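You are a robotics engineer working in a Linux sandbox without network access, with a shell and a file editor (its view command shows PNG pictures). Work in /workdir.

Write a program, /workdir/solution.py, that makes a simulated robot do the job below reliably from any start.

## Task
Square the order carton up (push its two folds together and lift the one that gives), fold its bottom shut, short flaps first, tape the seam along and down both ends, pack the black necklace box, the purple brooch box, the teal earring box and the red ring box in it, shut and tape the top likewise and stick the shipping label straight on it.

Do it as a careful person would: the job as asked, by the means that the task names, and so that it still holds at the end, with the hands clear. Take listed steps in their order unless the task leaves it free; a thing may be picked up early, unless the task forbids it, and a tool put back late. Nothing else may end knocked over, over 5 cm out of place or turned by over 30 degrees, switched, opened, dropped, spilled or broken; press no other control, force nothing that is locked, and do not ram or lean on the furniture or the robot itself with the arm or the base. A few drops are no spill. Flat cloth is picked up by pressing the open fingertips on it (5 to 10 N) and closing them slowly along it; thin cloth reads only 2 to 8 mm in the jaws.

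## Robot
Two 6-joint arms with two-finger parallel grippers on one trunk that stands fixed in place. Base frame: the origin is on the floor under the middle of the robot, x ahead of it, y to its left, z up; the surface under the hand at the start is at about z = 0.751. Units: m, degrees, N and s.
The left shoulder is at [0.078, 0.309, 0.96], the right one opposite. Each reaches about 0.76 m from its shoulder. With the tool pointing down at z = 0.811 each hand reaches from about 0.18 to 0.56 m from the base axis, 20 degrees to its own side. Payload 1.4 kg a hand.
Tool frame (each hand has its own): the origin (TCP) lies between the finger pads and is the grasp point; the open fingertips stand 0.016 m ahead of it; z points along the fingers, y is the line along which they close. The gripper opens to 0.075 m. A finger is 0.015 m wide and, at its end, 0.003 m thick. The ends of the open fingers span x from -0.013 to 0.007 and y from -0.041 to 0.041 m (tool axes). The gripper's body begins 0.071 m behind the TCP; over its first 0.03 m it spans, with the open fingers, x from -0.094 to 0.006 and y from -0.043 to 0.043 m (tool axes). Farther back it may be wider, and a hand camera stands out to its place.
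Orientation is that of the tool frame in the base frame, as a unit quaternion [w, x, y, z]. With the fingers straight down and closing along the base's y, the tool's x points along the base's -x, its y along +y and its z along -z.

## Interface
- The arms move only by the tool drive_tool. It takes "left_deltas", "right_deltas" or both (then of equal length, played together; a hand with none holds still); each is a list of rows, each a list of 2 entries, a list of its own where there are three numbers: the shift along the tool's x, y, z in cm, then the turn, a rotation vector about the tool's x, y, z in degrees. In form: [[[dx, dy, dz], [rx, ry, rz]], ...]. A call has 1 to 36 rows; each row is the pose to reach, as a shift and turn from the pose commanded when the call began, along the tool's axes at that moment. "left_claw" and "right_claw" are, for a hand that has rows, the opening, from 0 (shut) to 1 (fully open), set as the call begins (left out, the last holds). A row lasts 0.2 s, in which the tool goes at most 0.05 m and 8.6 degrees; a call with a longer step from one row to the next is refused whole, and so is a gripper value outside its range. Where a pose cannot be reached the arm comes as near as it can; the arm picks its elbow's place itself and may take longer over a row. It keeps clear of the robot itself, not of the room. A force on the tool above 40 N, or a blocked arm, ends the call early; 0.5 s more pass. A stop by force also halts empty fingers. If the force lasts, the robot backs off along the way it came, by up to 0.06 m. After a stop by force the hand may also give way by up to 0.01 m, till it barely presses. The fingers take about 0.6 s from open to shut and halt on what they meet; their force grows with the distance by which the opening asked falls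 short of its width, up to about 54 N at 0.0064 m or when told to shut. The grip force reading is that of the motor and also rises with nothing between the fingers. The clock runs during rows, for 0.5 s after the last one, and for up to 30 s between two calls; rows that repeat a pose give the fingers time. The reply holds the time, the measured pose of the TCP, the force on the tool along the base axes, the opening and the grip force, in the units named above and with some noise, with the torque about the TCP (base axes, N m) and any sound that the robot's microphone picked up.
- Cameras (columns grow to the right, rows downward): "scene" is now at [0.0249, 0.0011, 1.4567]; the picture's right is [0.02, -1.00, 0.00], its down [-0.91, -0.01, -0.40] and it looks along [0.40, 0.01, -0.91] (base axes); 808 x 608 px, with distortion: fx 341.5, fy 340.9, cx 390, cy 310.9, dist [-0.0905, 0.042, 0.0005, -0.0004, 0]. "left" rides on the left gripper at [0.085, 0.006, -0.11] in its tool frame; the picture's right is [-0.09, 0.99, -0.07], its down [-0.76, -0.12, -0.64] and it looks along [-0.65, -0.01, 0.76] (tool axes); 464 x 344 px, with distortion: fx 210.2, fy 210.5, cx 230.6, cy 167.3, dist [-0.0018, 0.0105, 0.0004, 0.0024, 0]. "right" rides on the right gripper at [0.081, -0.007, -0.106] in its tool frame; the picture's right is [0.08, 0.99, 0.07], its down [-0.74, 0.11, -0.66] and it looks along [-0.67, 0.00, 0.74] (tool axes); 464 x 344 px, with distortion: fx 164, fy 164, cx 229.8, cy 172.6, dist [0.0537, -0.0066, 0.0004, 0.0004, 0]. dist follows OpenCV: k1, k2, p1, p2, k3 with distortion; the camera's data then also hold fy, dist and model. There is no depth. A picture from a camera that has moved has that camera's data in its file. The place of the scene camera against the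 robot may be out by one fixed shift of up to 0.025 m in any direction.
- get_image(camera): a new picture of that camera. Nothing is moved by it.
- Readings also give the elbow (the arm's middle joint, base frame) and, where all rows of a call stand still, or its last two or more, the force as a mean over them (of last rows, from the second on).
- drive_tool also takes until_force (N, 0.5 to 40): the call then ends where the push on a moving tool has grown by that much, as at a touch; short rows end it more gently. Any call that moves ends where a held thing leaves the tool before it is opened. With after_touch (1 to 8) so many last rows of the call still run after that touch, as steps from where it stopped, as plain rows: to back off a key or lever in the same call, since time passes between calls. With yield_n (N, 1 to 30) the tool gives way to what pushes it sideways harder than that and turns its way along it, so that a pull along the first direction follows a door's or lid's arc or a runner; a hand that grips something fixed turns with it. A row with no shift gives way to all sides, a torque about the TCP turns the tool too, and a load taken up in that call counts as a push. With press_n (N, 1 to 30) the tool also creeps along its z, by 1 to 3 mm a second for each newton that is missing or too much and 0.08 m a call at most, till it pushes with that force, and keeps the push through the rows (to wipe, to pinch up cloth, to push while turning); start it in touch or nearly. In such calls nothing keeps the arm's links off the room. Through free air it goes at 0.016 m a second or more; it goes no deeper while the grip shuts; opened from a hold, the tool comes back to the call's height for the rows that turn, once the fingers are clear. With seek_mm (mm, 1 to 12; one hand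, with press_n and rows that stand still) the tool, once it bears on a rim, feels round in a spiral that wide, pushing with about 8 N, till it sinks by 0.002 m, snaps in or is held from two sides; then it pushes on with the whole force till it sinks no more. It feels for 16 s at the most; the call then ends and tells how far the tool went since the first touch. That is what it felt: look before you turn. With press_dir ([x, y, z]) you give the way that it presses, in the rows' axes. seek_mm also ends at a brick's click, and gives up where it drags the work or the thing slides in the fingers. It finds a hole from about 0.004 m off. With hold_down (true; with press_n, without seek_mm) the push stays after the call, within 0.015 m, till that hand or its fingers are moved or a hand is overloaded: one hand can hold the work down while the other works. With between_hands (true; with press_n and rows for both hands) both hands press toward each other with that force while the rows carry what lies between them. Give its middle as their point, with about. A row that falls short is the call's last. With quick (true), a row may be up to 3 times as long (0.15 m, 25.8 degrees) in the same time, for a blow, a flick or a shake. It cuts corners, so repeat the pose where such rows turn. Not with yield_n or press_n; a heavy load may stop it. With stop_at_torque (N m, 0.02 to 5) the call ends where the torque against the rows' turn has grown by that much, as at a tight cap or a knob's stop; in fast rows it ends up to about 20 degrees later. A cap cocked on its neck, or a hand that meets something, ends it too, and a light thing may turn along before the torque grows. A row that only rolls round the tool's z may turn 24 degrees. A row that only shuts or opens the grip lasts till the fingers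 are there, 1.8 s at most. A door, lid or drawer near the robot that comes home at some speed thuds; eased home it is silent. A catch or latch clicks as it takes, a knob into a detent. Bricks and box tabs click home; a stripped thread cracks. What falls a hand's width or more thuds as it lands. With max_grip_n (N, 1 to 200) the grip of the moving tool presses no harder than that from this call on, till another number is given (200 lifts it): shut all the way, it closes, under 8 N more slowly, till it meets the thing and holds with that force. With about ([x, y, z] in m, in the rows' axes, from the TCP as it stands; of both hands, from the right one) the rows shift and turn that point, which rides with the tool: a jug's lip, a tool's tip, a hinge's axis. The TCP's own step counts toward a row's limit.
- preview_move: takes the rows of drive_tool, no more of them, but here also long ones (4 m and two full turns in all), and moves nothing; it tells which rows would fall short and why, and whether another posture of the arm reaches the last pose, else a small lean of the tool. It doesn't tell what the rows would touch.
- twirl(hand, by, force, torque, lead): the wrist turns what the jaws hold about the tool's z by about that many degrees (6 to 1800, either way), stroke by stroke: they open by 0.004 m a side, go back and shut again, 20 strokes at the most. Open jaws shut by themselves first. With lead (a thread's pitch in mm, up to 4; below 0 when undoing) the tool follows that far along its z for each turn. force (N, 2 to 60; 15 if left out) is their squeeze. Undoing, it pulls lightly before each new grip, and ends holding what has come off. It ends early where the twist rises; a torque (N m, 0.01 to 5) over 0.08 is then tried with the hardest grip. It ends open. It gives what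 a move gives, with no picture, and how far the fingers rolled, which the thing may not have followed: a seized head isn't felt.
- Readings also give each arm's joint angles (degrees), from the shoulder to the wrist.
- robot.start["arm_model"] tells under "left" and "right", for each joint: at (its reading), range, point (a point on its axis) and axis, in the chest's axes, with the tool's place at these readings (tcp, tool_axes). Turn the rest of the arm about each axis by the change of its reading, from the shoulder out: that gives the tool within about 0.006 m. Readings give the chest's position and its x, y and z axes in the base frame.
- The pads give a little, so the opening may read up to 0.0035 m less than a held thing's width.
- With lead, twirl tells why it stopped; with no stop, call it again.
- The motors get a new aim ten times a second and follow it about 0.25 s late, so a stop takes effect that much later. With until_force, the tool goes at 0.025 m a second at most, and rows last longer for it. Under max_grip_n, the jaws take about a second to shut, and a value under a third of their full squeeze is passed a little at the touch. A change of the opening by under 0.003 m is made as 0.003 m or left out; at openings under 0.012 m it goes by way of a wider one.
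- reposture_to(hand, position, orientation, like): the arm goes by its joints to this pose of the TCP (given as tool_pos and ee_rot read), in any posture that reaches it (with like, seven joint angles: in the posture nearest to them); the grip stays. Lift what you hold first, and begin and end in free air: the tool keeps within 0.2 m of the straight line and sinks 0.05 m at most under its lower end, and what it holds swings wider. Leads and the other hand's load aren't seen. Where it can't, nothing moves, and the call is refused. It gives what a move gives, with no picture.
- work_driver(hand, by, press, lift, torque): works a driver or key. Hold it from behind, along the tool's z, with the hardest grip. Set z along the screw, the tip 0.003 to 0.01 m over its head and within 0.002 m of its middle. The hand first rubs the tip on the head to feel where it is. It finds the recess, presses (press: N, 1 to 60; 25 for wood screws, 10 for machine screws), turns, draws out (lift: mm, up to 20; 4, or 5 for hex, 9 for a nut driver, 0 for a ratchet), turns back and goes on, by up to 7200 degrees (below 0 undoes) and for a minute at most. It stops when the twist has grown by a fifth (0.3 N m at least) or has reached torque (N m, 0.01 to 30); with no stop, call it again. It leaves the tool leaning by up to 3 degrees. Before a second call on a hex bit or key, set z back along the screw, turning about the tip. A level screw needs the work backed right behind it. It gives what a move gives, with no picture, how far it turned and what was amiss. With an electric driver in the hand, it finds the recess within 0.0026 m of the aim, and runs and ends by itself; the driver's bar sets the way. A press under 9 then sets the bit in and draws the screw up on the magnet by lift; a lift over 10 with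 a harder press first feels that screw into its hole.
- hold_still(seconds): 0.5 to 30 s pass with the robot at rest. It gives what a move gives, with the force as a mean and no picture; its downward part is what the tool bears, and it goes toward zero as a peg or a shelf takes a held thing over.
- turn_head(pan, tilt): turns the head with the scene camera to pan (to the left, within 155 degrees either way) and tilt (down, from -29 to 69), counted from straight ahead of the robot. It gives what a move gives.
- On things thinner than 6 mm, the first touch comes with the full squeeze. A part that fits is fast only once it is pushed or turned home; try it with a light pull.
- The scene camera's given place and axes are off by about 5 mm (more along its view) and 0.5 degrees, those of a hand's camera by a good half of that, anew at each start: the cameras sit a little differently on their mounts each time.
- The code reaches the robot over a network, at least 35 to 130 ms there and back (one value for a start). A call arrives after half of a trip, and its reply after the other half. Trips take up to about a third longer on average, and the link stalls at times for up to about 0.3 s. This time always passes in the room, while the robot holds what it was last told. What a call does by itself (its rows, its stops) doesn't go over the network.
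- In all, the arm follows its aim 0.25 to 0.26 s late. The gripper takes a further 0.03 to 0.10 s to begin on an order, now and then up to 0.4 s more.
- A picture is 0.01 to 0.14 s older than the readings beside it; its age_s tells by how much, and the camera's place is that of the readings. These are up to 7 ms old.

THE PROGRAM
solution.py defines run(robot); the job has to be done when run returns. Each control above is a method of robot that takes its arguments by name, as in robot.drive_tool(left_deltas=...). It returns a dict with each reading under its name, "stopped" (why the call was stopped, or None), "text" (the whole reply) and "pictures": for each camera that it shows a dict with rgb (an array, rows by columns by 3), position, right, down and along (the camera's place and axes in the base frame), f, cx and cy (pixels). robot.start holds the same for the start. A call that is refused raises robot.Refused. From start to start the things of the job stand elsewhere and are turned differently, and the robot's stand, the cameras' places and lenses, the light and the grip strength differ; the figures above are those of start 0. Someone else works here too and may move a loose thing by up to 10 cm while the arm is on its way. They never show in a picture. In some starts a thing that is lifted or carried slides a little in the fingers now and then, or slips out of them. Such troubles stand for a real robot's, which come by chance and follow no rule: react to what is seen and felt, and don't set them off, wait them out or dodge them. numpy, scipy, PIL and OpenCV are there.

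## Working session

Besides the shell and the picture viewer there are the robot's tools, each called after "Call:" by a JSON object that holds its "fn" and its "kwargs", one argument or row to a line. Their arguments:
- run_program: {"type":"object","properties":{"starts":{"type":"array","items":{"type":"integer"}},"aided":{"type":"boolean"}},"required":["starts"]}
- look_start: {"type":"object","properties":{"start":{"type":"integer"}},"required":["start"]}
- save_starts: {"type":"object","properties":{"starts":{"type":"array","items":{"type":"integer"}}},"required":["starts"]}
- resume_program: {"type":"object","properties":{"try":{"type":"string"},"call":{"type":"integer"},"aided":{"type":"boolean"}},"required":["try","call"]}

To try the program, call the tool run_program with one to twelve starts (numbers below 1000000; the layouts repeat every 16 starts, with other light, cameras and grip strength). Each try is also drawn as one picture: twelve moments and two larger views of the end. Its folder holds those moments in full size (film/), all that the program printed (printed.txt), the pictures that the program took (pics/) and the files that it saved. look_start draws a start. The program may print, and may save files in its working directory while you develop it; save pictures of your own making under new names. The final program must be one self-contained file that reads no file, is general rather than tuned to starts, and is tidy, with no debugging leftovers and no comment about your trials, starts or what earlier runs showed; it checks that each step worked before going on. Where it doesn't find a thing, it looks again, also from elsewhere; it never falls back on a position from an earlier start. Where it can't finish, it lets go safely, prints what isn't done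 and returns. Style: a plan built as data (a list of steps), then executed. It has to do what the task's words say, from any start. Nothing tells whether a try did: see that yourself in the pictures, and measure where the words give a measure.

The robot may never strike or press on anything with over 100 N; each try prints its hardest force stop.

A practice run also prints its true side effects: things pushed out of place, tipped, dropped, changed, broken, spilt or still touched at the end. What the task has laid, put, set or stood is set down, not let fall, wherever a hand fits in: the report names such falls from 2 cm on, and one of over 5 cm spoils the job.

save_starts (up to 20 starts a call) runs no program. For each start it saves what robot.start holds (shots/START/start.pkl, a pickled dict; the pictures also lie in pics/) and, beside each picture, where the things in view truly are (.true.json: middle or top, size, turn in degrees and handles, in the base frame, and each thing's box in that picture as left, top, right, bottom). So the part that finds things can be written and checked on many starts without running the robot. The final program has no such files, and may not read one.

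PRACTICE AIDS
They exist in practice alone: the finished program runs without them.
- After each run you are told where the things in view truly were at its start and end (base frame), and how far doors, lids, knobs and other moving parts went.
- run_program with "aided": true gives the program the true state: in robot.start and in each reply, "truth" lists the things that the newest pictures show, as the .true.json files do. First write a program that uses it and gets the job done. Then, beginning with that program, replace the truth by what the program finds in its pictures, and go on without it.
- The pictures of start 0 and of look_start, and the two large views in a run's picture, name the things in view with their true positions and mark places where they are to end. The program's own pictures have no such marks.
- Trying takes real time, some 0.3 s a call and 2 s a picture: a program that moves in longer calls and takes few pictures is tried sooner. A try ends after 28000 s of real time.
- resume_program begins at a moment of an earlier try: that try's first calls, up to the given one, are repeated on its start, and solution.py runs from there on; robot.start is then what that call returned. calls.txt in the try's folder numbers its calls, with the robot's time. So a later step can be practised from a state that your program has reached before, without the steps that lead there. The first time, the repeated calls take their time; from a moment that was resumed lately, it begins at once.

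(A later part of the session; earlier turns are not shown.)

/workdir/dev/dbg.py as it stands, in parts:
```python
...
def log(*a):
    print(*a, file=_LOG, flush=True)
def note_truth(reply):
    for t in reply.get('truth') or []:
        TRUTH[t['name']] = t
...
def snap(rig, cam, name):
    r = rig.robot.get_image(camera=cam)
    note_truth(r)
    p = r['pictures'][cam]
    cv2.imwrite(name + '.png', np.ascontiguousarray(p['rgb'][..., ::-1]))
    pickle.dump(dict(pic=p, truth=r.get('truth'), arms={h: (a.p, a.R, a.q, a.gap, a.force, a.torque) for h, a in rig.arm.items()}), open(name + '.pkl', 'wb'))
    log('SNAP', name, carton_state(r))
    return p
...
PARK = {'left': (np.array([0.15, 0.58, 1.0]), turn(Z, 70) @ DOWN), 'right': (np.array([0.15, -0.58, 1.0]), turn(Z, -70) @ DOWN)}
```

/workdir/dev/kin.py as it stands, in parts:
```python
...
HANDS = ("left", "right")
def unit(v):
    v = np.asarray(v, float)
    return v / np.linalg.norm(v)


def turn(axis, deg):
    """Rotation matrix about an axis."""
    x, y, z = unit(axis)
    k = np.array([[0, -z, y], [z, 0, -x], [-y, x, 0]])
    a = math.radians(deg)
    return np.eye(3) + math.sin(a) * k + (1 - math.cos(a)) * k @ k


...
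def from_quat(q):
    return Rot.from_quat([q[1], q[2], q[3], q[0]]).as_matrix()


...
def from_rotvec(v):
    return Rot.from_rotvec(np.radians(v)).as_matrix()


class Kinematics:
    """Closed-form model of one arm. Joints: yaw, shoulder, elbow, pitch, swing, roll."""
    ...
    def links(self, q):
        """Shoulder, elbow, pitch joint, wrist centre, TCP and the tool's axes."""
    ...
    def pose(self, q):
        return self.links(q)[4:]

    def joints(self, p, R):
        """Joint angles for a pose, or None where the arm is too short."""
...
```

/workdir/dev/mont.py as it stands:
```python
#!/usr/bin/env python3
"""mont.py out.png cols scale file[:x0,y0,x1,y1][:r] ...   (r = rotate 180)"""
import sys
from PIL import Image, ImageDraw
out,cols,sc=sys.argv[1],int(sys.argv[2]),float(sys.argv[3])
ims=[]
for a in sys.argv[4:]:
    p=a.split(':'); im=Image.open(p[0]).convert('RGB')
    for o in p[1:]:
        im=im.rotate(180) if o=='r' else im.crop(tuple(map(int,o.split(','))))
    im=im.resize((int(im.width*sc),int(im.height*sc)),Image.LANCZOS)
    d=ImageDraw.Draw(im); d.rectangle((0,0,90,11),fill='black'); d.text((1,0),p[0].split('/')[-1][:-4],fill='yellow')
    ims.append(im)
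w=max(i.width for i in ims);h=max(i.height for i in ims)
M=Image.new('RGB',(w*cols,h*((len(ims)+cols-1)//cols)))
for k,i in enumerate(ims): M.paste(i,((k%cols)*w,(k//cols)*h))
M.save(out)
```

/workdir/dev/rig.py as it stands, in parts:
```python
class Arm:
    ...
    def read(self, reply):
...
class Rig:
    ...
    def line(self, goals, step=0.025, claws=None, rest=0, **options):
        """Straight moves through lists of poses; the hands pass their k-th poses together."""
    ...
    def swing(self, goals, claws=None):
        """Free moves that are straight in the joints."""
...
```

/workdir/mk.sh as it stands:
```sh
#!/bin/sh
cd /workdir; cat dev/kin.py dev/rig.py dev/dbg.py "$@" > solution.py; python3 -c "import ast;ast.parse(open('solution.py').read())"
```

```bash
cd /workdir/runs/005_start3 && sed 's/[a-z]*f=0//g' log.txt | cut -c1-420; ../../dev/mont.py ../../v/a.png 3 1.2 s0.png:250,100,714,444 l0.png:r r0.png:r r1.png:r s15.png:250,100,714,444 s45.png:250,100,714,444
```

```text
[ 0.462 -0.025  0.745] [ 0.471 -0.235  0.745] [ 0.477 -0.379  0.753] [ 0.043 -0.999  0.   ] 0.745
t=2.6 l[0.454 0.007 0.845] e[-2  5  4] f[-11   7   0] g0.0225 r[ 0.469 -0.406  0.862] e[-4  2  2] f[-9  4 -1] g0.0225   C[0.466, -0.13, 0.746] y-87 t0    kw=178   lw=2
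t=4.1 l[0.46  0.003 0.794] e[4 1 9] f[ 2 -1  1] g0.0225 r[ 0.475 -0.41   0.791] e[ 3 -2  6] f[-2  1  2] g0.0225   C[0.466, -0.13, 0.746] y-87 t0     kw=178   lw=2
right hand would fall short: row 2 (row 2: joint 2 at its end (1 is at the shoulder); short by 0.479 m and 0.0 degrees; no clear posture reaches the last pose from here)
t=6.6 l[0.46  0.002 0.768] e[0 0 0] f[-1  0  2] g0.0225 stopped in row 9 (left hand): the force on the tool changed by as much as was asked; the commanded pose now lies on the row's line, as far along as the tool got stopped in row 9 (left hand): the force on the tool changed by as much as was asked; the commanded pose now lies on the row's line, as far along as the tool got C[0.466, -0.13, 0.746] y-87 t0     kw=178 
tip z 0.00780631518395325
t=7.7 l[0.461 0.002 0.768] e[0 0 0] f[0 0 1] g0.0225   C[0.466, -0.13, 0.746] y-87 t0     kw=178   lw=2
t=8.9 l[0.461 0.002 0.768] e[ 0  0 -2] f[ 3 -2  0] g0.0225   C[0.466, -0.13, 0.746] y-87 t0     kw=178   lw=2
t=11.7 r[ 0.479 -0.411  0.762] e[0 0 0] f[-1 -1  1] g0.0225 stopped in row 11 (right hand): the force on the tool changed by as much as was asked; the commanded pose now lies on the row's line, as far along as the tool got stopped in row 11 (right hand): the force on the tool changed by as much as was asked; the commanded pose now lies on the row's line, as far along as the tool got C[0.466, -0.13, 0.746] y-87 t0    
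tip z 0.0024708083397880776
t=12.9 r[ 0.479 -0.411  0.762] e[0 0 0] f[-1  0  1] g0.0225   C[0.466, -0.13, 0.746] y-87 t0     kw=178   lw=2
t=14.0 r[ 0.479 -0.411  0.763] e[ 0  0 -2] f[-1  0  0] g0.0225   C[0.466, -0.13, 0.746] y-87 t0     kw=178   lw=2
SNAP s0 C[0.466, -0.13, 0.746] y-87 t0     kw=178   lw=2
SNAP l0 C[0.466, -0.13, 0.746] y-87 t0     kw=178   lw=2
SNAP r0 C[0.466, -0.13, 0.746] y-87 t0   kw=178   lw=2 rbf=-0 rw=2
t=16.4 l[ 0.463 -0.024  0.773] e[2 1 3] f[-8  6  1] g0.0225 r[ 0.479 -0.393  0.762] e[ 1 -8 -2] f[ 6 -3 -1] g0.0225   C[0.466, -0.129, 0.746] y-87 t0   kw=178   lw=2 rbf=-0 rw=2
SNAP r1 C[0.466, -0.129, 0.746] y-87 t0  kw=178   lw=2 rbf=-0 rtf=-0 rw=2
t=18.6 r[ 0.471 -0.374  0.79 ] e[ -6  -3 -10] f[ 0 -1 -2] g0.0225   C[0.466, -0.119, 0.746] y-89 t0  kw=178   lw=2 rbf=-0 rtf=-0 rw=2
SNAP s15 C[0.466, -0.119, 0.746] y-89 t0   kw=178   lw=2 rbf=-0 rtf=-0 rw=2
t=22.0 r[ 0.472 -0.333  0.846] e[ -3  -3 -10] f[-1  0 -2] g0.0225   C[0.466, -0.119, 0.746] y-89 t0    kw=178   lw=2 rbf=-0 rtf=-0 rw=2
SNAP s45 C[0.466, -0.119, 0.746] y-89 t0    kw=178   lw=2 rbf=-0 rtf=-0 rw=2
t=26.6 r[ 0.469 -0.241  0.881] e[-3 -2 -9] f[ 2 -1 -1] g0.0225   C[0.466, -0.119, 0.746] y-89 t0     kw=178   lw=2 rbf=-0 rw=2
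SNAP s90 C[0.466, -0.119, 0.746] y-89 t0     kw=178   lw=2 rbf=-0 rw=2
t=29.3 r[ 0.469 -0.199  0.881] e[-1 -2 -1] f[ 0 -1  0] g0.0225   C[0.466, -0.119, 0.746] y-89 t0     kw=178   lw=2 rtf=-0 rw=2
SNAP s110 C[0.466, -0.119, 0.746] y-89 t0     kw=178   lw=2 rtf=-0 rw=2
t=36.3 r[ 0.478 -0.342  0.843] e[2 0 6] f[-1  1  2] g0.0225   C[0.466, -0.119, 0.746] y-89 t0    kw=178   lw=2 rbf=-0 rtf=-0 rw=2
SNAP sback C[0.466, -0.119, 0.746] y-89 t0    kw=178   lw=2 rbf=-0 rtf=-0 rw=2
C[0.466, -0.119, 0.746] y-89 t0    kw=178   lw=2 rbf=-0 rtf=-0 rw=2
t=43.5 l[0.456 0.006 0.856] e[ -4   1 -13] f[-4  2 -3] g0.0225 r[ 0.474 -0.342  0.927] e[-2  0 -9] f[-3  1 -3] g0.0225   C[0.466, -0.119, 0.746] y-89 t0   kw=178   lw=2 rbf=-0 rtf=-0 rw=2
SNAP send C[0.466, -0.119, 0.746] y-89 t0   kw=178   lw=2 rtf=-0 rw=2
```

View /workdir/v/a.png

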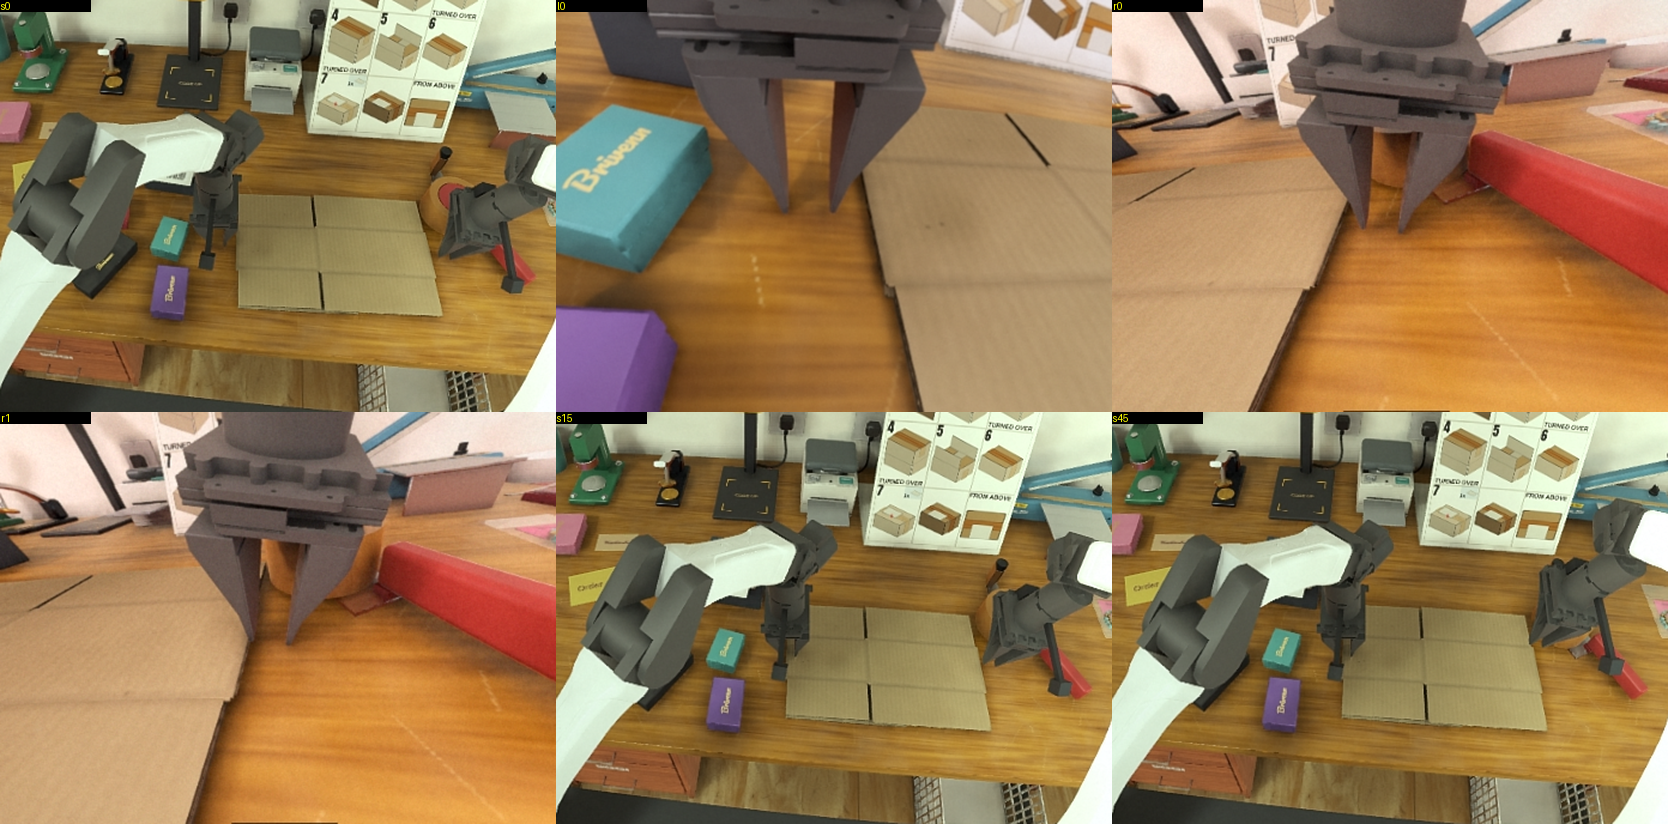

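```bash
cd /workdir && cat >> dev/kin.py <<'E'

    def jacobian(self, q):
        """Tool motion (m, rad) per radian of each joint."""
        shoulder, elbow, pitch, wrist, p, R = self.links(q)
        A = turn(Z, q[0])
        axes = np.array([Z, A[:, 1], A[:, 1], A[:, 1], A @ turn(Y, q[1] + q[2] - 90 + q[3])[:, 2], R[:, 2]])
        return np.vstack([np.cross(axes, p - np.array([self.base, shoulder, elbow, pitch, wrist, wrist])).T, axes.T])
E
cat > /tmp/f.py <<'E'
import sys; sys.path.insert(0,'dev')
from kin import *
import pickle
np.set_printoptions(precision=2,suppress=True,linewidth=150)
C=pickle.load(open(sys.argv[1]+'/calls.pkl','rb'))
for h in HANDS:
    k=Kinematics(h); E=[];T=[]
    for c in C:
        r=c['reply']
        if h+'_deltas' not in c['call']: continue
        q=k.joints(np.array(r[h+'_tool_pos']),from_quat(r[h+'_ee_rot']))
        qc=k.joints(*c['aim'][h])
        tau=k.jacobian(q).T@np.r_[r.get(h+'_mean force',r[h+'_wrist_force']),r[h+'_torque']]
        print(h[0],qc-q,tau); E.append(qc-q);T.append(tau)
    E=np.radians(E);T=np.array(T)
    print([np.round(np.polyfit(E[:,j],T[:,j],1),2) for j in range(6)])
E
python3 /tmp/f.py runs/005_start3
```

```text
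l [-0.21  1.21 -1.16 -0.19 -0.35 -0.35] [-0.35  1.7   3.75  3.19 -0.01  0.35]
l [-0.21  1.02  0.1  -0.11 -0.31 -0.32] [-0.1  -0.68 -0.77 -0.37 -0.05 -0.08]
l [0. 0. 0. 0. 0. 0.] [-0.1  -0.64 -0.07  0.28 -0.08 -0.01]
l [-0.01 -0.02  0.04 -0.02  0.   -0.01] [ 0.12 -0.39 -0.11  0.14  0.03  0.01]
l [-0.02 -0.2  -0.04  0.24  0.   -0.02] [ 0.14 -0.72 -1.13 -0.77  0.09 -0.03]
l [-0.28  0.78 -0.92  0.75  0.34 -0.47] [-0.07  1.48  2.94  2.39 -0.07  0.33]
l [ 0.2  -1.   -1.15  0.68 -0.17  0.39] [-0.15  1.59  1.75  0.99  0.04  0.05]
[array([14.25, -0.05]), array([7.56, 0.3 ]), array([-168.03,   -0.4 ]), array([37.72,  0.71]), array([-2.45, -0.01]), array([-17.68,   0.06])]
r [-0.14  0.61 -0.75 -0.35  0.31 -0.55] [0.56 1.26 2.96 2.32 0.1  0.23]
r [-0.04  0.8   0.2  -0.13  0.45 -0.38] [ 0.3  -0.33  0.4   0.63  0.13  0.14]
r [0. 0. 0. 0. 0. 0.] [-0.41 -0.35  0.04  0.25 -0.12  0.  ]
r [-0.03  0.05 -0.08  0.09  0.12 -0.15] [-0.09 -0.37  0.12  0.26 -0.    0.  ]
r [-0.01 -0.2  -0.1   0.3   0.   -0.01] [ 0.17 -0.05  0.12  0.11  0.08 -0.01]
r [ 0.57 -0.65  0.81 -0.12  0.97  0.62] [-0.65 -0.95 -2.34 -1.71 -0.36 -0.22]
r [ 0.33 -0.76 -1.    0.72  0.66  0.45] [-0.25  0.87  0.37 -0.16 -0.27 -0.12]
r [ 0.33 -1.09 -0.48  0.39  0.11  0.56] [-0.13  0.94  0.69  0.05 -0.16 -0.1 ]
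r [ 0.31 -0.91 -0.61  0.24 -0.37  0.62] [-0.38  0.33 -0.31 -0.55 -0.13 -0.09]
r [ 0.33 -0.22  0.05 -0.36 -0.39  0.44] [-0.33 -0.04 -0.11 -0.08 -0.08 -0.05]
r [-0.22  0.61  0.55 -0.48  0.6  -0.28] [ 0.27 -0.71 -0.22  0.23  0.1   0.11]
r [-0.15 -0.85 -0.78  0.53  0.55 -0.14] [ 0.22  1.15  1.3   0.6  -0.08  0.03]
[array([-67.01,   0.07]), array([-23.23,   0.06]), array([-87.25,  -0.03]), array([-27.94,   0.2 ]), array([-4.92, -0.04]), array([-16.1 ,   0.02])]
```

```bash
cd /workdir && cat > /tmp/f.py <<'E'
import sys; sys.path.insert(0,'dev')
from kin import *
import pickle
np.set_printoptions(precision=2,suppress=True,linewidth=150)
C=pickle.load(open(sys.argv[1]+'/calls.pkl','rb'))
A=[];F=[];T=[]
for h in HANDS:
    k=Kinematics(h)
    for i,c in enumerate(C):
        r=c['reply']
        if h+'_deltas' not in c['call']: continue
        q=k.joints(np.array(r[h+'_tool_pos']),from_quat(r[h+'_ee_rot']))
        p,R=c['aim'][h]
        if r['stopped']:
            p0,R0=C[1]['aim'][h]; dp=np.r_[p0[:2],p[2]]-p; dR=R0@R.T
        if i>=2+(h=='right'):
            if h=='right' and i>8: R=R0
            else: R=dR@R
            p=p+dp
        qc=k.joints(p,R)
        M=-np.linalg.inv(k.jacobian(q).T)*np.radians(qc-q)
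        A.append(M);F.append(r.get(h+'_mean force',r[h+'_wrist_force']));T.append(r[h+'_torque'])
        print(h[0],qc-q,M@[80,80,80,10,10,10],F[-1],T[-1])
A=np.array(A);F=np.array(F)
print(np.linalg.lstsq(A[:,:3].reshape(-1,6),F.ravel(),rcond=None)[:2])
E
python3 /tmp/f.py runs/005_start3
```

```text
l [-0.21  1.21 -1.16 -0.19 -0.35 -0.35] [-19.49  13.43  -2.77  -3.23  -4.73   0.72] [-10.7, 7.1, -0.3] [0.08, 0.04, -0.01]
l [-0.21  1.02  0.1  -0.11 -0.31 -0.32] [-4.01  3.41  2.29 -0.64 -1.02  0.12] [1.5, -1.4, 1.0] [0.09, 0.1, 0.01]
l [-0.21  0.13 -0.28  1.25 -0.37 -0.33] [-3.89  3.3  -0.62 -0.84 -1.19  0.13] [-0.9, 0.4, 1.9] [0.05, 0.07, 0.01]
l [-0.21  0.11 -0.24  1.23 -0.37 -0.33] [-3.35  2.96 -0.61 -0.75 -1.05  0.11] [-0.07, 0.35, 1.12] [0.07, 0.07, 0.0]
l [-0.23 -0.07 -0.32  1.5  -0.37 -0.35] [-3.39  3.05 -1.27 -0.82 -1.1   0.11] [2.88, -1.7, 0.25] [0.07, 0.0, -0.04]
l [-0.49  0.95 -1.29  2.03 -0.08 -0.8 ] [-20.71  16.5   -0.95  -4.1   -5.36   0.73] [-7.97, 6.38, 0.75] [-0.08, -0.01, -0.06]
l [-0.   -0.82 -1.49  1.95 -0.54  0.07] [-13.6    8.69  -8.1   -2.49  -3.57   0.56] [-3.7, 2.2, -2.6] [-0.04, -0.07, 0.07]
r [-0.14  0.61 -0.75 -0.35  0.31 -0.55] [-10.62   4.53  -1.7   -0.98  -2.49  -0.53] [-8.8, 3.8, -0.7] [-0.03, 0.05, -0.06]
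r [-0.04  0.8   0.2  -0.13  0.45 -0.38] [-2.04  1.04  2.26 -0.35 -0.49 -0.15] [-1.7, 1.3, 1.9] [0.0, 0.11, -0.05]
r [ 0.04 -0.06  0.31  1.22  0.47 -0.25] [ 2.53 -0.81 -0.43  0.07  0.44  0.01] [-1.0, -0.7, 1.3] [0.02, 0.04, -0.01]
r [ 0.   -0.02  0.23  1.31  0.58 -0.4 ] [ 1.6  -0.29 -0.43 -0.06  0.2  -0.06] [-1.3, 0.13, 1.33] [-0.01, -0.07, 0.0]
r [ 0.02 -0.27  0.21  1.52  0.47 -0.26] [ 2.49 -0.71 -1.22  0.06  0.38 -0.01] [-0.56, 0.5, 0.3] [0.0, -0.07, 0.02]
r [ 0.63 -0.72  1.11  1.07  1.51  0.41] [12.44 -5.9  -1.37  0.97  2.97  0.44] [6.42, -3.12, -1.04] [-0.11, 0.04, 0.06]
r [ 0.58 -2.2   1.64 -0.53  0.64  0.71] [25.87 -9.5  -2.43  2.01  6.47  1.16] [-0.01, -0.72, -2.42] [-0.11, -0.04, 0.05]
r [ 0.67 -2.59  2.05 -0.72  0.07  0.91] [33.31 -8.88  2.06  1.74  8.17  1.62] [-0.88, -0.36, -2.39] [-0.03, -0.09, 0.05]
r [ 0.83 -2.3   1.63 -0.71 -0.45  1.14] [28.85 -2.51  3.79  0.15  6.99  1.56] [2.02, -0.73, -1.37] [0.06, -0.05, 0.04]
r [ 0.92 -1.5   2.13 -1.26 -0.49  1.03] [29.42  0.18  6.95 -0.66  7.16  1.62] [0.46, -0.76, 0.04] [0.05, 0.01, 0.03]
r [ 0.09 -0.86  3.09 -1.63  0.56  0.04] [34.28 -7.43  8.28  1.31  8.52  1.53] [-0.55, 0.85, 2.08] [-0.07, 0.05, -0.06]
r [ 0.17 -2.7   2.24 -0.71  0.51  0.19] [43.61 -9.64 13.42  1.61 10.45  1.93] [-2.9, 0.9, -2.8] [-0.08, -0.05, -0.03]
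(array([23.4 ,  2.25,  9.  , -3.1 , 14.2 ,  1.3 ]), array([458.64]))
```

```bash
cd /workdir && cat > dev/exp3.py <<'E'

def run(robot):
    g = Rig(robot); note_truth(robot.start)
    rng = np.random.default_rng(1)
    g.swing(PARK)
    robot.turn_head(pan=0, tilt=60); snap(g, 'scene', 's0')
    robot.turn_head(pan=-30, tilt=50); snap(g, 'scene', 's1')
    robot.turn_head(pan=25, tilt=50); snap(g, 'scene', 's2')
    cam = np.array([0.083, 0, -0.108]); z0 = 0.76
    def ok(h, q):
        k = g.arm[h].kin; sh, el, pi, wr, p, R = k.links(q)
        pts = np.array([p, wr, pi, p + R @ cam, p + R @ [-0.09, 0, -0.08]])
        return pts[:, 2].min() > z0 + 0.12 and pts[:, 0].max() < 0.6 and pts[:, 0].min() > 0.22 and (pts[:, 1].min() > -0.03 if h == 'left' else pts[:, 1].max() < -0.17)
    def sample(h):
        k = g.arm[h].kin; q0 = k.joints(*g.arm[h].aim)
        while True:
            q = rng.uniform([-60, -30, 35, -60, -70, -112], [60, 70, 160, 85, 70, 112])
            if not ok(h, q): continue
            p, R = k.pose(q); c = p + R @ cam; d = R @ unit([-0.35, 0, 0.93])
            if d[2] > -0.5: continue
            t = (z0 - c[2]) / d[2]; hit = c + t * d
            if t > 0.42 or abs(hit[0] - 0.45) > 0.1 or abs(hit[1] - (0.02 if h == 'left' else -0.17)) > 0.14: continue
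            if all(k.pose(q0 + (q - q0) * s)[0][2] > z0 + 0.11 for s in np.linspace(0, 1, 8)) and (q0[0] ** 2 > 3700 or all(ok(h, q0 + (q - q0) * s) for s in np.linspace(0, 1, 8))): return p, R
    for i in range(32):
        g.swing({h: sample(h) for h in HANDS})
        g.line({h: g.arm[h].aim for h in HANDS}, rest=1)
        for h in HANDS: snap(g, h, '%s%02d' % (h[0], i))
E
./mk.sh dev/exp3.py
```

```text
(no output)
```

Call:
{"fn": "run_program", "kwargs": {
  "starts": [15],
  "aided": true
}}

```text
start 15: the program ran to its end; ended at 172 s after 135 calls; force stops 0; side effects: none; picture: runs/006_start15/film.png
truly, at the start (base frame, m): order carton middle [0.456, -0.072, 0.743], turned -88.0 degrees; black necklace box middle [0.349, 0.254, 0.755], turned 80.0 degrees; order carton inside top [0.414, -0.074, 0.817], turned -88.0 degrees; purple brooch box middle [0.334, 0.165, 0.757], turned -141.0 degrees; teal earring box middle [0.449, 0.18, 0.756], turned -123.0 degrees; red ring box middle [0.473, 0.311, 0.761], turned -74.0 degrees; shipping label middle [0.594, 0.181, 0.816], turned -79.0 degrees; order carton left bottom flap middle [0.374, -0.043, 0.749], turned to 0.0 degrees (shut 90.0, open 0.0); order carton front bottom flap middle [0.372, -0.075, 0.743], turned to 0.0 degrees (shut 90.0, open 0.0); order carton back bottom flap middle [0.377, -0.22, 0.751], turned to 0.0 degrees (shut 90.0, open 0.0); order carton left wall middle [0.454, -0.04, 0.749], turned to 2.0 degrees (shut 90.0, open 0.0); label feeder middle [0.62, 0.186, 0.779], turned -79.0 degrees; order carton back wall middle [0.461, -0.217, 0.751], turned to 178.0 degrees (shut 90.0, open 0.0); order carton left top flap middle [0.535, -0.037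, 0.749], turned to 0.0 degrees (shut 90.0, open 0.0); order carton front top flap middle [0.54, -0.069, 0.743], turned to 0.0 degrees (shut 90.0, open 0.0); order carton back top flap middle [0.545, -0.214, 0.751], turned to 0.0 degrees (shut 90.0, open 0.0)
truly, at the end (base frame, m): order carton middle [0.456, -0.072, 0.743], turned -88.0 degrees; black necklace box middle [0.349, 0.254, 0.755], turned 80.0 degrees; order carton inside top [0.414, -0.074, 0.817], turned -88.0 degrees; purple brooch box middle [0.334, 0.165, 0.757], turned -141.0 degrees; teal earring box middle [0.449, 0.18, 0.756], turned -123.0 degrees; red ring box middle [0.473, 0.311, 0.761], turned -74.0 degrees; shipping label middle [0.594, 0.181, 0.816], turned -79.0 degrees; order carton back bottom flap middle [0.377, -0.22, 0.751], turned to 0.0 degrees (shut 90.0, open 0.0); order carton back wall middle [0.461, -0.217, 0.751], turned to 178.0 degrees (shut 90.0, open 0.0); order carton front bottom flap middle [0.372, -0.075, 0.743], turned to 0.0 degrees (shut 90.0, open 0.0); order carton left bottom flap middle [0.374, -0.043, 0.749], turned to 0.0 degrees (shut 90.0, open 0.0); order carton left wall middle [0.454, -0.04, 0.749], turned to 2.0 degrees (shut 90.0, open 0.0); order carton back top flap middle [0.545, -0.214, 0.751], turned to 0.0 degrees (shut 90.0, open 0.0); order carton front top flap middle [0.54, -0.069, 0.743], turned to 0.0 degrees (shut 90.0, open 0.0); order carton left top flap middle [0.535, -0.037, 0.749], turned to 0.0 degrees (shut 90.0, open 0.0); red tape gun middle [0.551, -0.396, 0.77], turned 28.0 degrees
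truly, parts that move: order carton left bottom flap turns from 90 (shut) to 0 (open) degrees: 0 at the start, 0 to 0 on the way, 0 at the end; order carton front bottom flap turns from 90 (shut) to 0 (open) degrees: 0 at the start, 0 to 0 on the way, 0 at the end; order carton back bottom flap turns from 90 (shut) to 0 (open) degrees: 0 at the start, 0 to 0 on the way, 0 at the end; order carton left wall turns from 90 (shut) to 0 (open) degrees: 2 at the start, 2 to 2 on the way, 2 at the end; order carton back wall turns from 90 (shut) to 0 (open) degrees: 178 at the start, 178 to 178 on the way, 178 at the end; order carton left top flap turns from 90 (shut) to 0 (open) degrees: 0 at the start, 0 to 0 on the way, 0 at the end; order carton front top flap turns from 90 (shut) to 0 (open) degrees: 0 at the start, 0 to 0 on the way, 0 at the end; order carton back top flap turns from 90 (shut) to 0 (open) degrees: 0 at the start, 0 to 0 on the way, 0 at the end
```

```bash
cd /workdir && cat > /tmp/f.py <<'E'
import sys; sys.path.insert(0,'dev')
from kin import *
import pickle
np.set_printoptions(precision=2,suppress=True,linewidth=150)
C=pickle.load(open(sys.argv[1]+'/calls.pkl','rb'))
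print([ (i,c['reply']['stopped'][:150]) for i,c in enumerate(C) if c['reply']['stopped']])
for h in HANDS:
    A=[];F=[];T=[];E=[];S=[];E0=[]
    k=Kinematics(h); qp=None
    for i,c in enumerate(C):
        r=c['reply']
        q=k.joints(np.array(r[h+'_tool_pos']),from_quat(r[h+'_ee_rot']))
        qc=k.joints(*c['aim'][h])
        if i%2==0 and i>0:
            M=-np.linalg.inv(k.jacobian(q).T)*np.radians(qc-q)
            A.append(M);F.append(r.get(h+'_mean force',r[h+'_wrist_force']));T.append(r[h+'_torque']);E.append(qc-q);S.append(qc-qp);E0.append(e0)
        if i%2==0: qp=qc
        e0=qc-q
    A=np.array(A);F=np.array(F);E=np.array(E);S=np.array(S);E0=np.array(E0)
    for j in range(6):
        m=abs(S[:,j])>2
        co=np.polyfit(np.sign(S[m,j]),E[m,j],1); print(h,j,co,np.std(E[m,j]-np.polyval(co,np.sign(S[m,j]))).round(2), np.polyfit(np.sign(S[m,j]),E0[m,j],1))
    kp,res=np.linalg.lstsq(A[:,:3].reshape(-1,6),F.ravel(),rcond=None)[:2]; print(kp,np.sqrt(res/F.size),F.std())
E
python3 /tmp/f.py runs/006_start15; grep -v SNAP runs/006_start15/log.txt | cut -c1-170 | head -8; R=runs/006_start15; dev/mont.py v/a.png 4 0.8 $R/l0[0-3].png $R/r0[0-3].png
```

```text
[]
left 0 [0.22 0.02] 0.1 [0.24 0.02]
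left 1 [ 0.66 -0.01] 0.17 [ 0.68 -0.02]
left 2 [ 0.53 -0.04] 0.23 [ 0.55 -0.02]
left 3 [ 0.44 -0.04] 0.19 [ 0.42 -0.07]
left 4 [ 0.43 -0.1 ] 0.17 [ 0.45 -0.11]
left 5 [ 0.48 -0.05] 0.16 [ 0.49 -0.07]
[46.4  50.82 27.3   7.47  8.51  0.55] [1.24] 3.0364788807195016
right 0 [ 0.27 -0.09] 0.09 [ 0.29 -0.11]
right 1 [ 0.62 -0.02] 0.15 [ 0.62 -0.04]
right 2 [ 0.53 -0.04] 0.19 [ 0.54 -0.  ]
right 3 [ 0.37 -0.05] 0.23 [ 0.39 -0.08]
right 4 [0.54 0.06] 0.16 [0.54 0.09]
right 5 [0.34 0.01] 0.14 [0.39 0.02]
[29.28 47.23 41.02  0.95 13.    4.57] [0.8] 2.453119858009473
t=3.6 l[0.151 0.579 0.999] e[ 2 -1 -1] f[-2 -7 -4] g0.0750 r[ 0.153 -0.58   0.998] e[ 3  0 -2] f[ 0 -1 -1] g0.0750   C[0.456, -0.072, 0.743] y-88 t0
t=12.4 l[0.471 0.123 0.962] e[-2  3  3] f[0 0 0] g0.0750 r[ 0.457 -0.273  0.917] e[ 1 -2  5] f[ 4 -1  2] g0.0750   C[0.456, -0.072, 0.743] y-88 t0 fbf=0 ftf=0 kbf=0 ktf=0
t=13.4 l[0.471 0.123 0.962] e[-2  3  3] f[-6  2 -2] g0.0750 r[ 0.457 -0.273  0.916] e[ 1 -2  4] f[ 1 -1  2] g0.0750   C[0.456, -0.072, 0.743] y-88 t0 fbf=0 ftf=0 kbf=0 kt
t=18.2 l[0.314 0.221 0.976] e[ 1  0 -1] f[4 0 0] g0.0750 r[ 0.489 -0.293  0.894] e[ 0 -3  2] f[-12   0  -2] g0.0750   C[0.456, -0.072, 0.743] y-88 t0 fbf=0 ftf=0 kbf=0 kt
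t=19.1 l[0.314 0.221 0.976] e[ 1  0 -1] f[4 0 1] g0.0750 r[ 0.49  -0.294  0.894] e[ 0 -3  2] f[-8  1 -2] g0.0750   C[0.456, -0.072, 0.743] y-88 t0 fbf=0 ftf=0 kbf=0 ktf=0
t=24.2 l[0.395 0.08  0.935] e[-3  4  0] f[-3  4  0] g0.0750 r[ 0.39  -0.251  0.897] e[ 1  1 -4] f[ 3 -1  0] g0.0750   C[0.456, -0.072, 0.743] y-88 t0 fbf=0 kbf=0 ktf=0 kw
t=25.2 l[0.394 0.08  0.935] e[-3  4  0] f[-3  5  0] g0.0750 r[ 0.39  -0.251  0.897] e[ 1  1 -4] f[ 3 -2 -1] g0.0750   C[0.456, -0.072, 0.743] y-88 t0 fbf=0 kbf=0 ktf=0 kw
t=31.2 l[0.346 0.022 0.977] e[ 0  0 -4] f[ 4 -2  1] g0.0750 r[ 0.448 -0.272  1.004] e[-2  0  2] f[-6  1 -2] g0.0750   C[0.456, -0.072, 0.743] y-88 t0 fbf=0 ftf=0 kbf=0 kt
```

View /workdir/v/a.png

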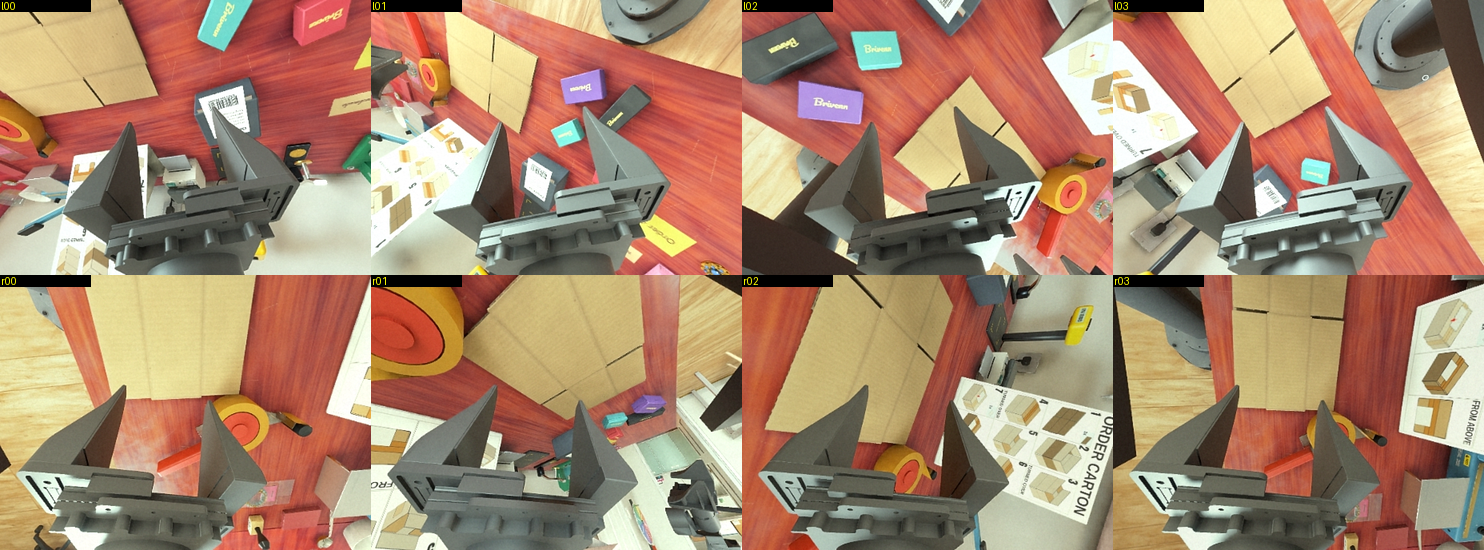

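```bash
cd /workdir && cat > dev/cam.py <<'E'


class View:
    """One picture with its lens and its place."""

    def __init__(self, pic):
        self.rgb = np.ascontiguousarray(pic["rgb"], np.uint8)
        self.p = np.array(pic["position"], float)
        u, _, vt = np.linalg.svd(np.column_stack([pic["right"], pic["down"], pic["along"]]))
        self.R = u @ vt
        self.f = np.array([pic["f"], pic.get("fy", pic["f"])], float)
        self.c = np.array([pic["cx"], pic["cy"]], float)
        self.dist = np.array(pic.get("dist", np.zeros(5)), float)

    def project(self, points):
        """Pixels of points; those behind or far beside the camera land far outside the picture."""
        local = (np.asarray(points, float) - self.p) @ self.R
        depth = np.maximum(local[..., 2], 1e-3)
        x, y = local[..., 0] / depth, local[..., 1] / depth
        k1, k2, p1, p2, k3 = self.dist
        r2 = np.minimum(x * x + y * y, 3.5)
        s = 1 + r2 * (k1 + r2 * (k2 + r2 * k3))
        a, b = np.clip(x, -2, 2), np.clip(y, -2, 2)
        return np.stack([x * s + 2 * p1 * a * b + p2 * (r2 + 2 * a * a),
                         y * s + p1 * (r2 + 2 * b * b) + 2 * p2 * a * b], -1) * self.f + self.c

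    def rays(self, pixels):
        pixels = np.asarray(pixels, float)
        K = np.array([[self.f[0], 0, self.c[0]], [0, self.f[1], self.c[1]], [0, 0, 1]])
        n = cv2.undistortPointsIter(pixels.reshape(-1, 1, 2), K, self.dist, None, None, (cv2.TERM_CRITERIA_COUNT, 25, 0))
        return (np.c_[n.reshape(-1, 2), np.ones(len(n))] @ self.R.T).reshape(pixels.shape[:-1] + (3,))

    def on_level(self, pixels, z):
        d = self.rays(pixels)
        return self.p + d * ((z - self.p[2]) / d[..., 2:])

    def inside(self, pixels, border=2):
        h, w = self.rgb.shape[:2]
        return ((pixels[..., 0] >= border) & (pixels[..., 0] < w - 1 - border)
                & (pixels[..., 1] >= border) & (pixels[..., 1] < h - 1 - border))


def sample(image, pixels):
    """Image values between the pixels."""
    grid = np.asarray(pixels, np.float32)
    flat = grid.reshape(-1, grid.shape[-2], 2)
    return cv2.remap(image, flat, None, cv2.INTER_LINEAR, borderMode=cv2.BORDER_REPLICATE).reshape(grid.shape[:-1] + image.shape[2:])
E
cat > dev/lib.py <<'E'
# offline helper: loads the dev pieces into one namespace
import os, pickle, json, glob, sys
for _f in open('/workdir/dev/parts.txt').read().split():
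    exec(compile(open('/workdir/dev/'+_f).read(), '/workdir/dev/'+_f, 'exec'))
def draw(im, view, segs, col=(0,255,0), sc=1):
    for a,b in segs:
        px=view.project(np.linspace(a,b,12))
        if np.abs(px).max()<3000: cv2.polylines(im,[np.round(((px+0.5)*sc-0.5)*16).astype(np.int32)],False,col,1,cv2.LINE_AA,4)
def big(view, sc=1):
    return cv2.resize(view.rgb,None,fx=sc,fy=sc,interpolation=cv2.INTER_CUBIC)
def sheet(ims, cols, name):
    h=max(i.shape[0] for i in ims); w=max(i.shape[1] for i in ims)
    M=np.zeros((h*((len(ims)+cols-1)//cols),w*cols,3),np.uint8)
    for k,i in enumerate(ims):
        if i.ndim==2: i=np.dstack([i]*3)
        M[k//cols*h:k//cols*h+i.shape[0],k%cols*w:k%cols*w+i.shape[1]]=i
    cv2.imwrite('/workdir/v/'+name+'.png',M[...,::-1])
def loop(P): return [(P[i],P[(i+1)%len(P)]) for i in range(len(P))]
def truth_of(s):
    d={}
    for k in (s%16,s%16+16):
      for c in ['scene','left','right']:
        for t in json.load(open(f'/workdir/shots/{k}/pics/000_{c}.true.json'))['things']: d[t['name']]=t
    return d
def load(f): return pickle.load(open(f,'rb'))
E
echo "kin.py rig.py cam.py dbg.py" > dev/parts.txt
cat > mk.sh <<'E'
#!/bin/sh
cd /workdir/dev; cat $(cat parts.txt) > ../solution.py; cd ..; cat "$@" >> solution.py; python3 -c "import ast;ast.parse(open('solution.py').read())"
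E
cat > /tmp/o.py <<'E'
import sys; sys.path.insert(0,'dev')
from lib import *
T=truth_of(15)
def model(T):
    C = np.array(T['order carton back wall']['pivot']); Dp = np.array(T['order carton left wall']['pivot'])
    u=unit((np.array(T['order carton back wall']['pivot'])-T['order carton left wall']['centre'])*[1,1,0]); v=np.cross(Z,u); z0=T['red ring box']['foot_top_z'][0]
    A=Dp-0.145*u; A[2]=z0+0.005; C[2]=z0+0.01
    segs=loop([A-0.12*v,C-0.12*v,C+0.12*v,A+0.12*v])
    for n in ('black necklace box','purple brooch box','teal earring box','red ring box','shipping label'):
        t=T[n]; R=turn(Z,t['yaw']); s=np.array(t['size'])/2
        segs+=loop([t['centre']+R@(s*[a,b,1]) for a,b in ((1,1),(1,-1),(-1,-1),(-1,1))])
    return segs
if __name__=='__main__':
  segs=model(T)
  ims=[]
  for n in ['l00','l01','l02','l03','r00','r01','r02','s0']:
    v=View(load(f'runs/006_start15/{n}.pkl')['pic']); im=big(v); draw(im,v,segs); ims.append(im if n[0]!='s' else im[100:444,170:634])
  sheet(ims,4,'a')
E
python3 /tmp/o.py
```

```text
(no output)
```

View /workdir/v/a.png

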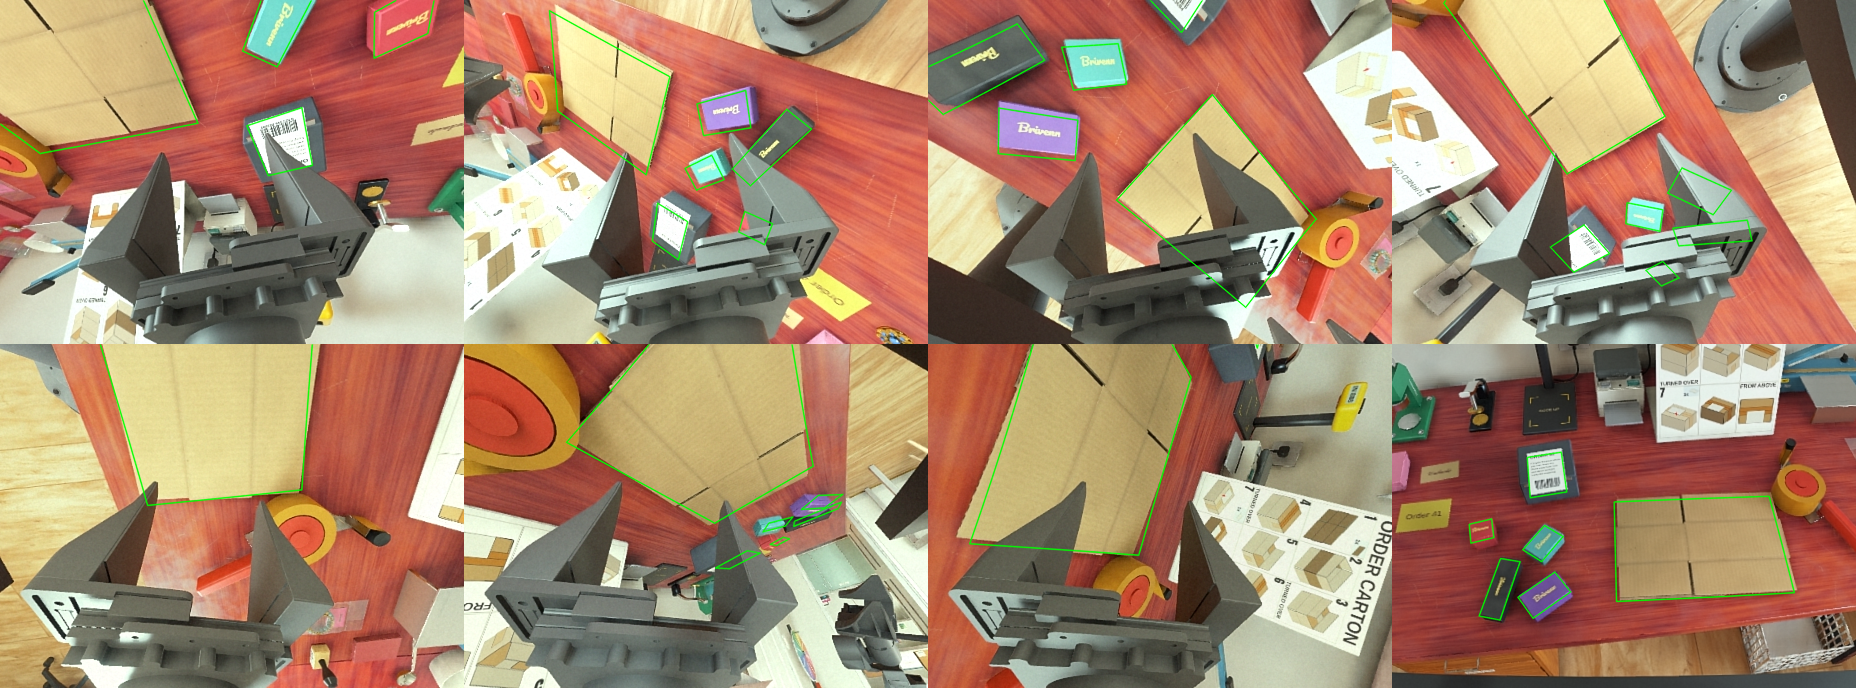

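```bash
cd /workdir && cat > dev/ba.py <<'E'
import sys; sys.path.insert(0,'dev'); sys.path.insert(0,'/tmp')
from lib import *
from scipy.optimize import least_squares
from scipy.sparse import lil_matrix
run=sys.argv[1]
names=sorted(os.path.basename(f)[:-4] for f in glob.glob(run+'/[lrs][0-9]*.pkl'))
D={n:load(f'{run}/{n}.pkl') for n in names}; V={n:View(D[n]['pic']) for n in names}
mask={}
for h in 'lr':
    S=np.array([cv2.cvtColor(V[n].rgb,cv2.COLOR_RGB2HSV)[...,1] for n in names if n[0]==h])
    m=(np.percentile(S,85,axis=0)>60).astype(np.uint8); mask[h]=cv2.erode(cv2.morphologyEx(m,cv2.MORPH_OPEN,np.ones((9,9))),np.ones((5,5)))*255
sift=cv2.SIFT_create(contrastThreshold=0.015); K={}
for n in names:
    g=cv2.cvtColor(V[n].rgb,cv2.COLOR_RGB2GRAY)
    k,d=sift.detectAndCompute(g,mask.get(n[0])); px=np.array([a.pt for a in k])-0.25; r=V[n].rays(px); r/=np.linalg.norm(r,axis=1)[:,None]
    K[n]=(r,np.sqrt(d/d.sum(1,keepdims=True)))
M=[]
for i,a in enumerate(names):
    for j,b in enumerate(names[:i]):
        if a[0]==b[0]=='s': continue
        S=K[a][1]@K[b][1].T; o=S.argmax(1); best=S[np.arange(len(S)),o].copy(); mutual=S.argmax(0)[o]==np.arange(len(S)); S[np.arange(len(S)),o]=0
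        ok=mutual&((1-best)<0.6*(1-S.max(1)))
        ra,rb=K[a][0][ok],K[b][0][o[ok]]; t=unit(V[b].p-V[a].p)
        e=(np.cross(ra,rb)@t)/np.sqrt(np.sum(np.cross(ra,t)**2+np.cross(rb,t)**2,1))
        good=(abs(e)<0.06)&(ra@t>rb@t-0.08)
        M+=[(i,j,*x,*y) for x,y in zip(ra[good],rb[good])] if good.sum()>3 else []
M=np.array(M); I,J=M[:,0].astype(int),M[:,1].astype(int); print(len(M))
P0=np.array([V[n].p for n in names]); N=len(names)
sig=np.array([[.004]*3+[.008]*3 if n[0]=='s' else [.006]*3+[.04]*3 for n in names])
def epi(xa,xb):
    ra=Rot.from_rotvec(xa[:,3:]).apply(M[:,2:5]); rb=Rot.from_rotvec(xb[:,3:]).apply(M[:,5:8]); t=P0[J]+xb[:,:3]-P0[I]-xa[:,:3]
    return np.sum(np.cross(ra,rb)*t,1)/np.sqrt(np.sum(np.cross(ra,t)**2+np.cross(rb,t)**2,1))
x=np.zeros((N,6))
import scipy.sparse as sp
for s in [.03,.03,.02,.01,.01,.005,.005,.003,.003]+[.0015]*15:
    e=epi(x[I],x[J]); w=1/(1+(e/s)**2)/s
    Ja=np.stack([(epi(x[I]+1e-6*np.eye(6)[k],x[J])-e)/1e-6 for k in range(6)]+[(epi(x[I],x[J]+1e-6*np.eye(6)[k])-e)/1e-6 for k in range(6)],1)*w[:,None]
    cols=np.c_[I[:,None]*6+np.arange(6),J[:,None]*6+np.arange(6)]
    A=sp.csr_matrix((Ja.ravel(),(np.repeat(np.arange(len(e)),12),cols.ravel())),shape=(len(e),6*N))
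    H=(A.T@A).toarray()+np.diag(1/sig.ravel()**2)
    x-=np.linalg.solve(H,A.T@(w*e)+x.ravel()/sig.ravel()**2).reshape(N,6)
inl=abs(e)<.003; print(inl.mean(),np.median(abs(e)))
sd=np.sqrt(np.diag(np.linalg.inv(H))).reshape(N,6)
out={}
for i,n in enumerate(names):
    out[n]=(x[i],sd[i],(inl&((I==i)|(J==i))).sum())
    if i%4==0: print(n,np.round(x[i,:3]*1000,1),np.round(np.degrees(x[i,3:]),1),np.round(sd[i,:3]*1000,1),out[n][2])
pickle.dump(out,open(run+'/ba.pk','wb'))
E
time python3 dev/ba.py runs/006_start15
```

```text
41438
0.7315748829576717 0.0012020994540344217
l00 [-1.7 -1.8  2. ] [-1.3 -1.   0.2] [0.9 0.9 0.9] 816
l04 [-0.5  1.2  0.1] [-1.8 -0.3 -0. ] [1. 1. 1.] 930
l08 [-2.7  0.2  6. ] [-1.  -0.5 -0.2] [0.8 0.8 0.8] 1062
l12 [0.7 4.7 4.1] [-0.3 -1.7  0.8] [1.1 1.2 1.1] 731
l16 [-4.1  1.2 -0.2] [-1.9 -0.3 -0.2] [1. 1. 1.] 736
l20 [1.2 3.4 1.4] [-1.8  0.   0.1] [1.  1.  0.9] 1001
l24 [1.8 4.8 1.7] [-1.7  0.3 -0.4] [0.9 0.9 0.9] 608
l28 [0.8 3.4 0.2] [-1.7 -0.3  0.2] [1. 1. 1.] 1237
r00 [-6.6 -2.7 -2.2] [-0.4 -0.9  3. ] [0.9 1.  1. ] 184
r04 [-2.3 -1.3 -6.4] [-1.7 -2.   1.9] [1. 1. 1.] 1068
r08 [-7.9  4.  -2.1] [-1.  -3.4  1.6] [0.9 1.  0.9] 834
r12 [-7.1 -2.  -5.3] [-0.  -2.4  2.8] [1. 1. 1.] 862
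r16 [ 4.6 -4.9  1.5] [-0.9  0.6  3. ] [0.9 0.9 0.9] 923
r20 [-1.3 -5.4 -1.6] [-1.3 -1.3  2.3] [0.8 0.9 0.9] 954
r24 [ 2.8 -5.4  2.7] [-1.5  1.2  2.7] [0.9 0.9 0.9] 606
r28 [ 5.8 -2.2  1. ] [-1.2 -1.6  2.7] [1. 1. 1.] 416
s0 [ 9.   4.6 -5.2] [ 0.1  0.6 -0.8] [1.4 1.3 1.4] 1955
real	0m13.375s
user	0m19.751s
sys	0m0.707s
```

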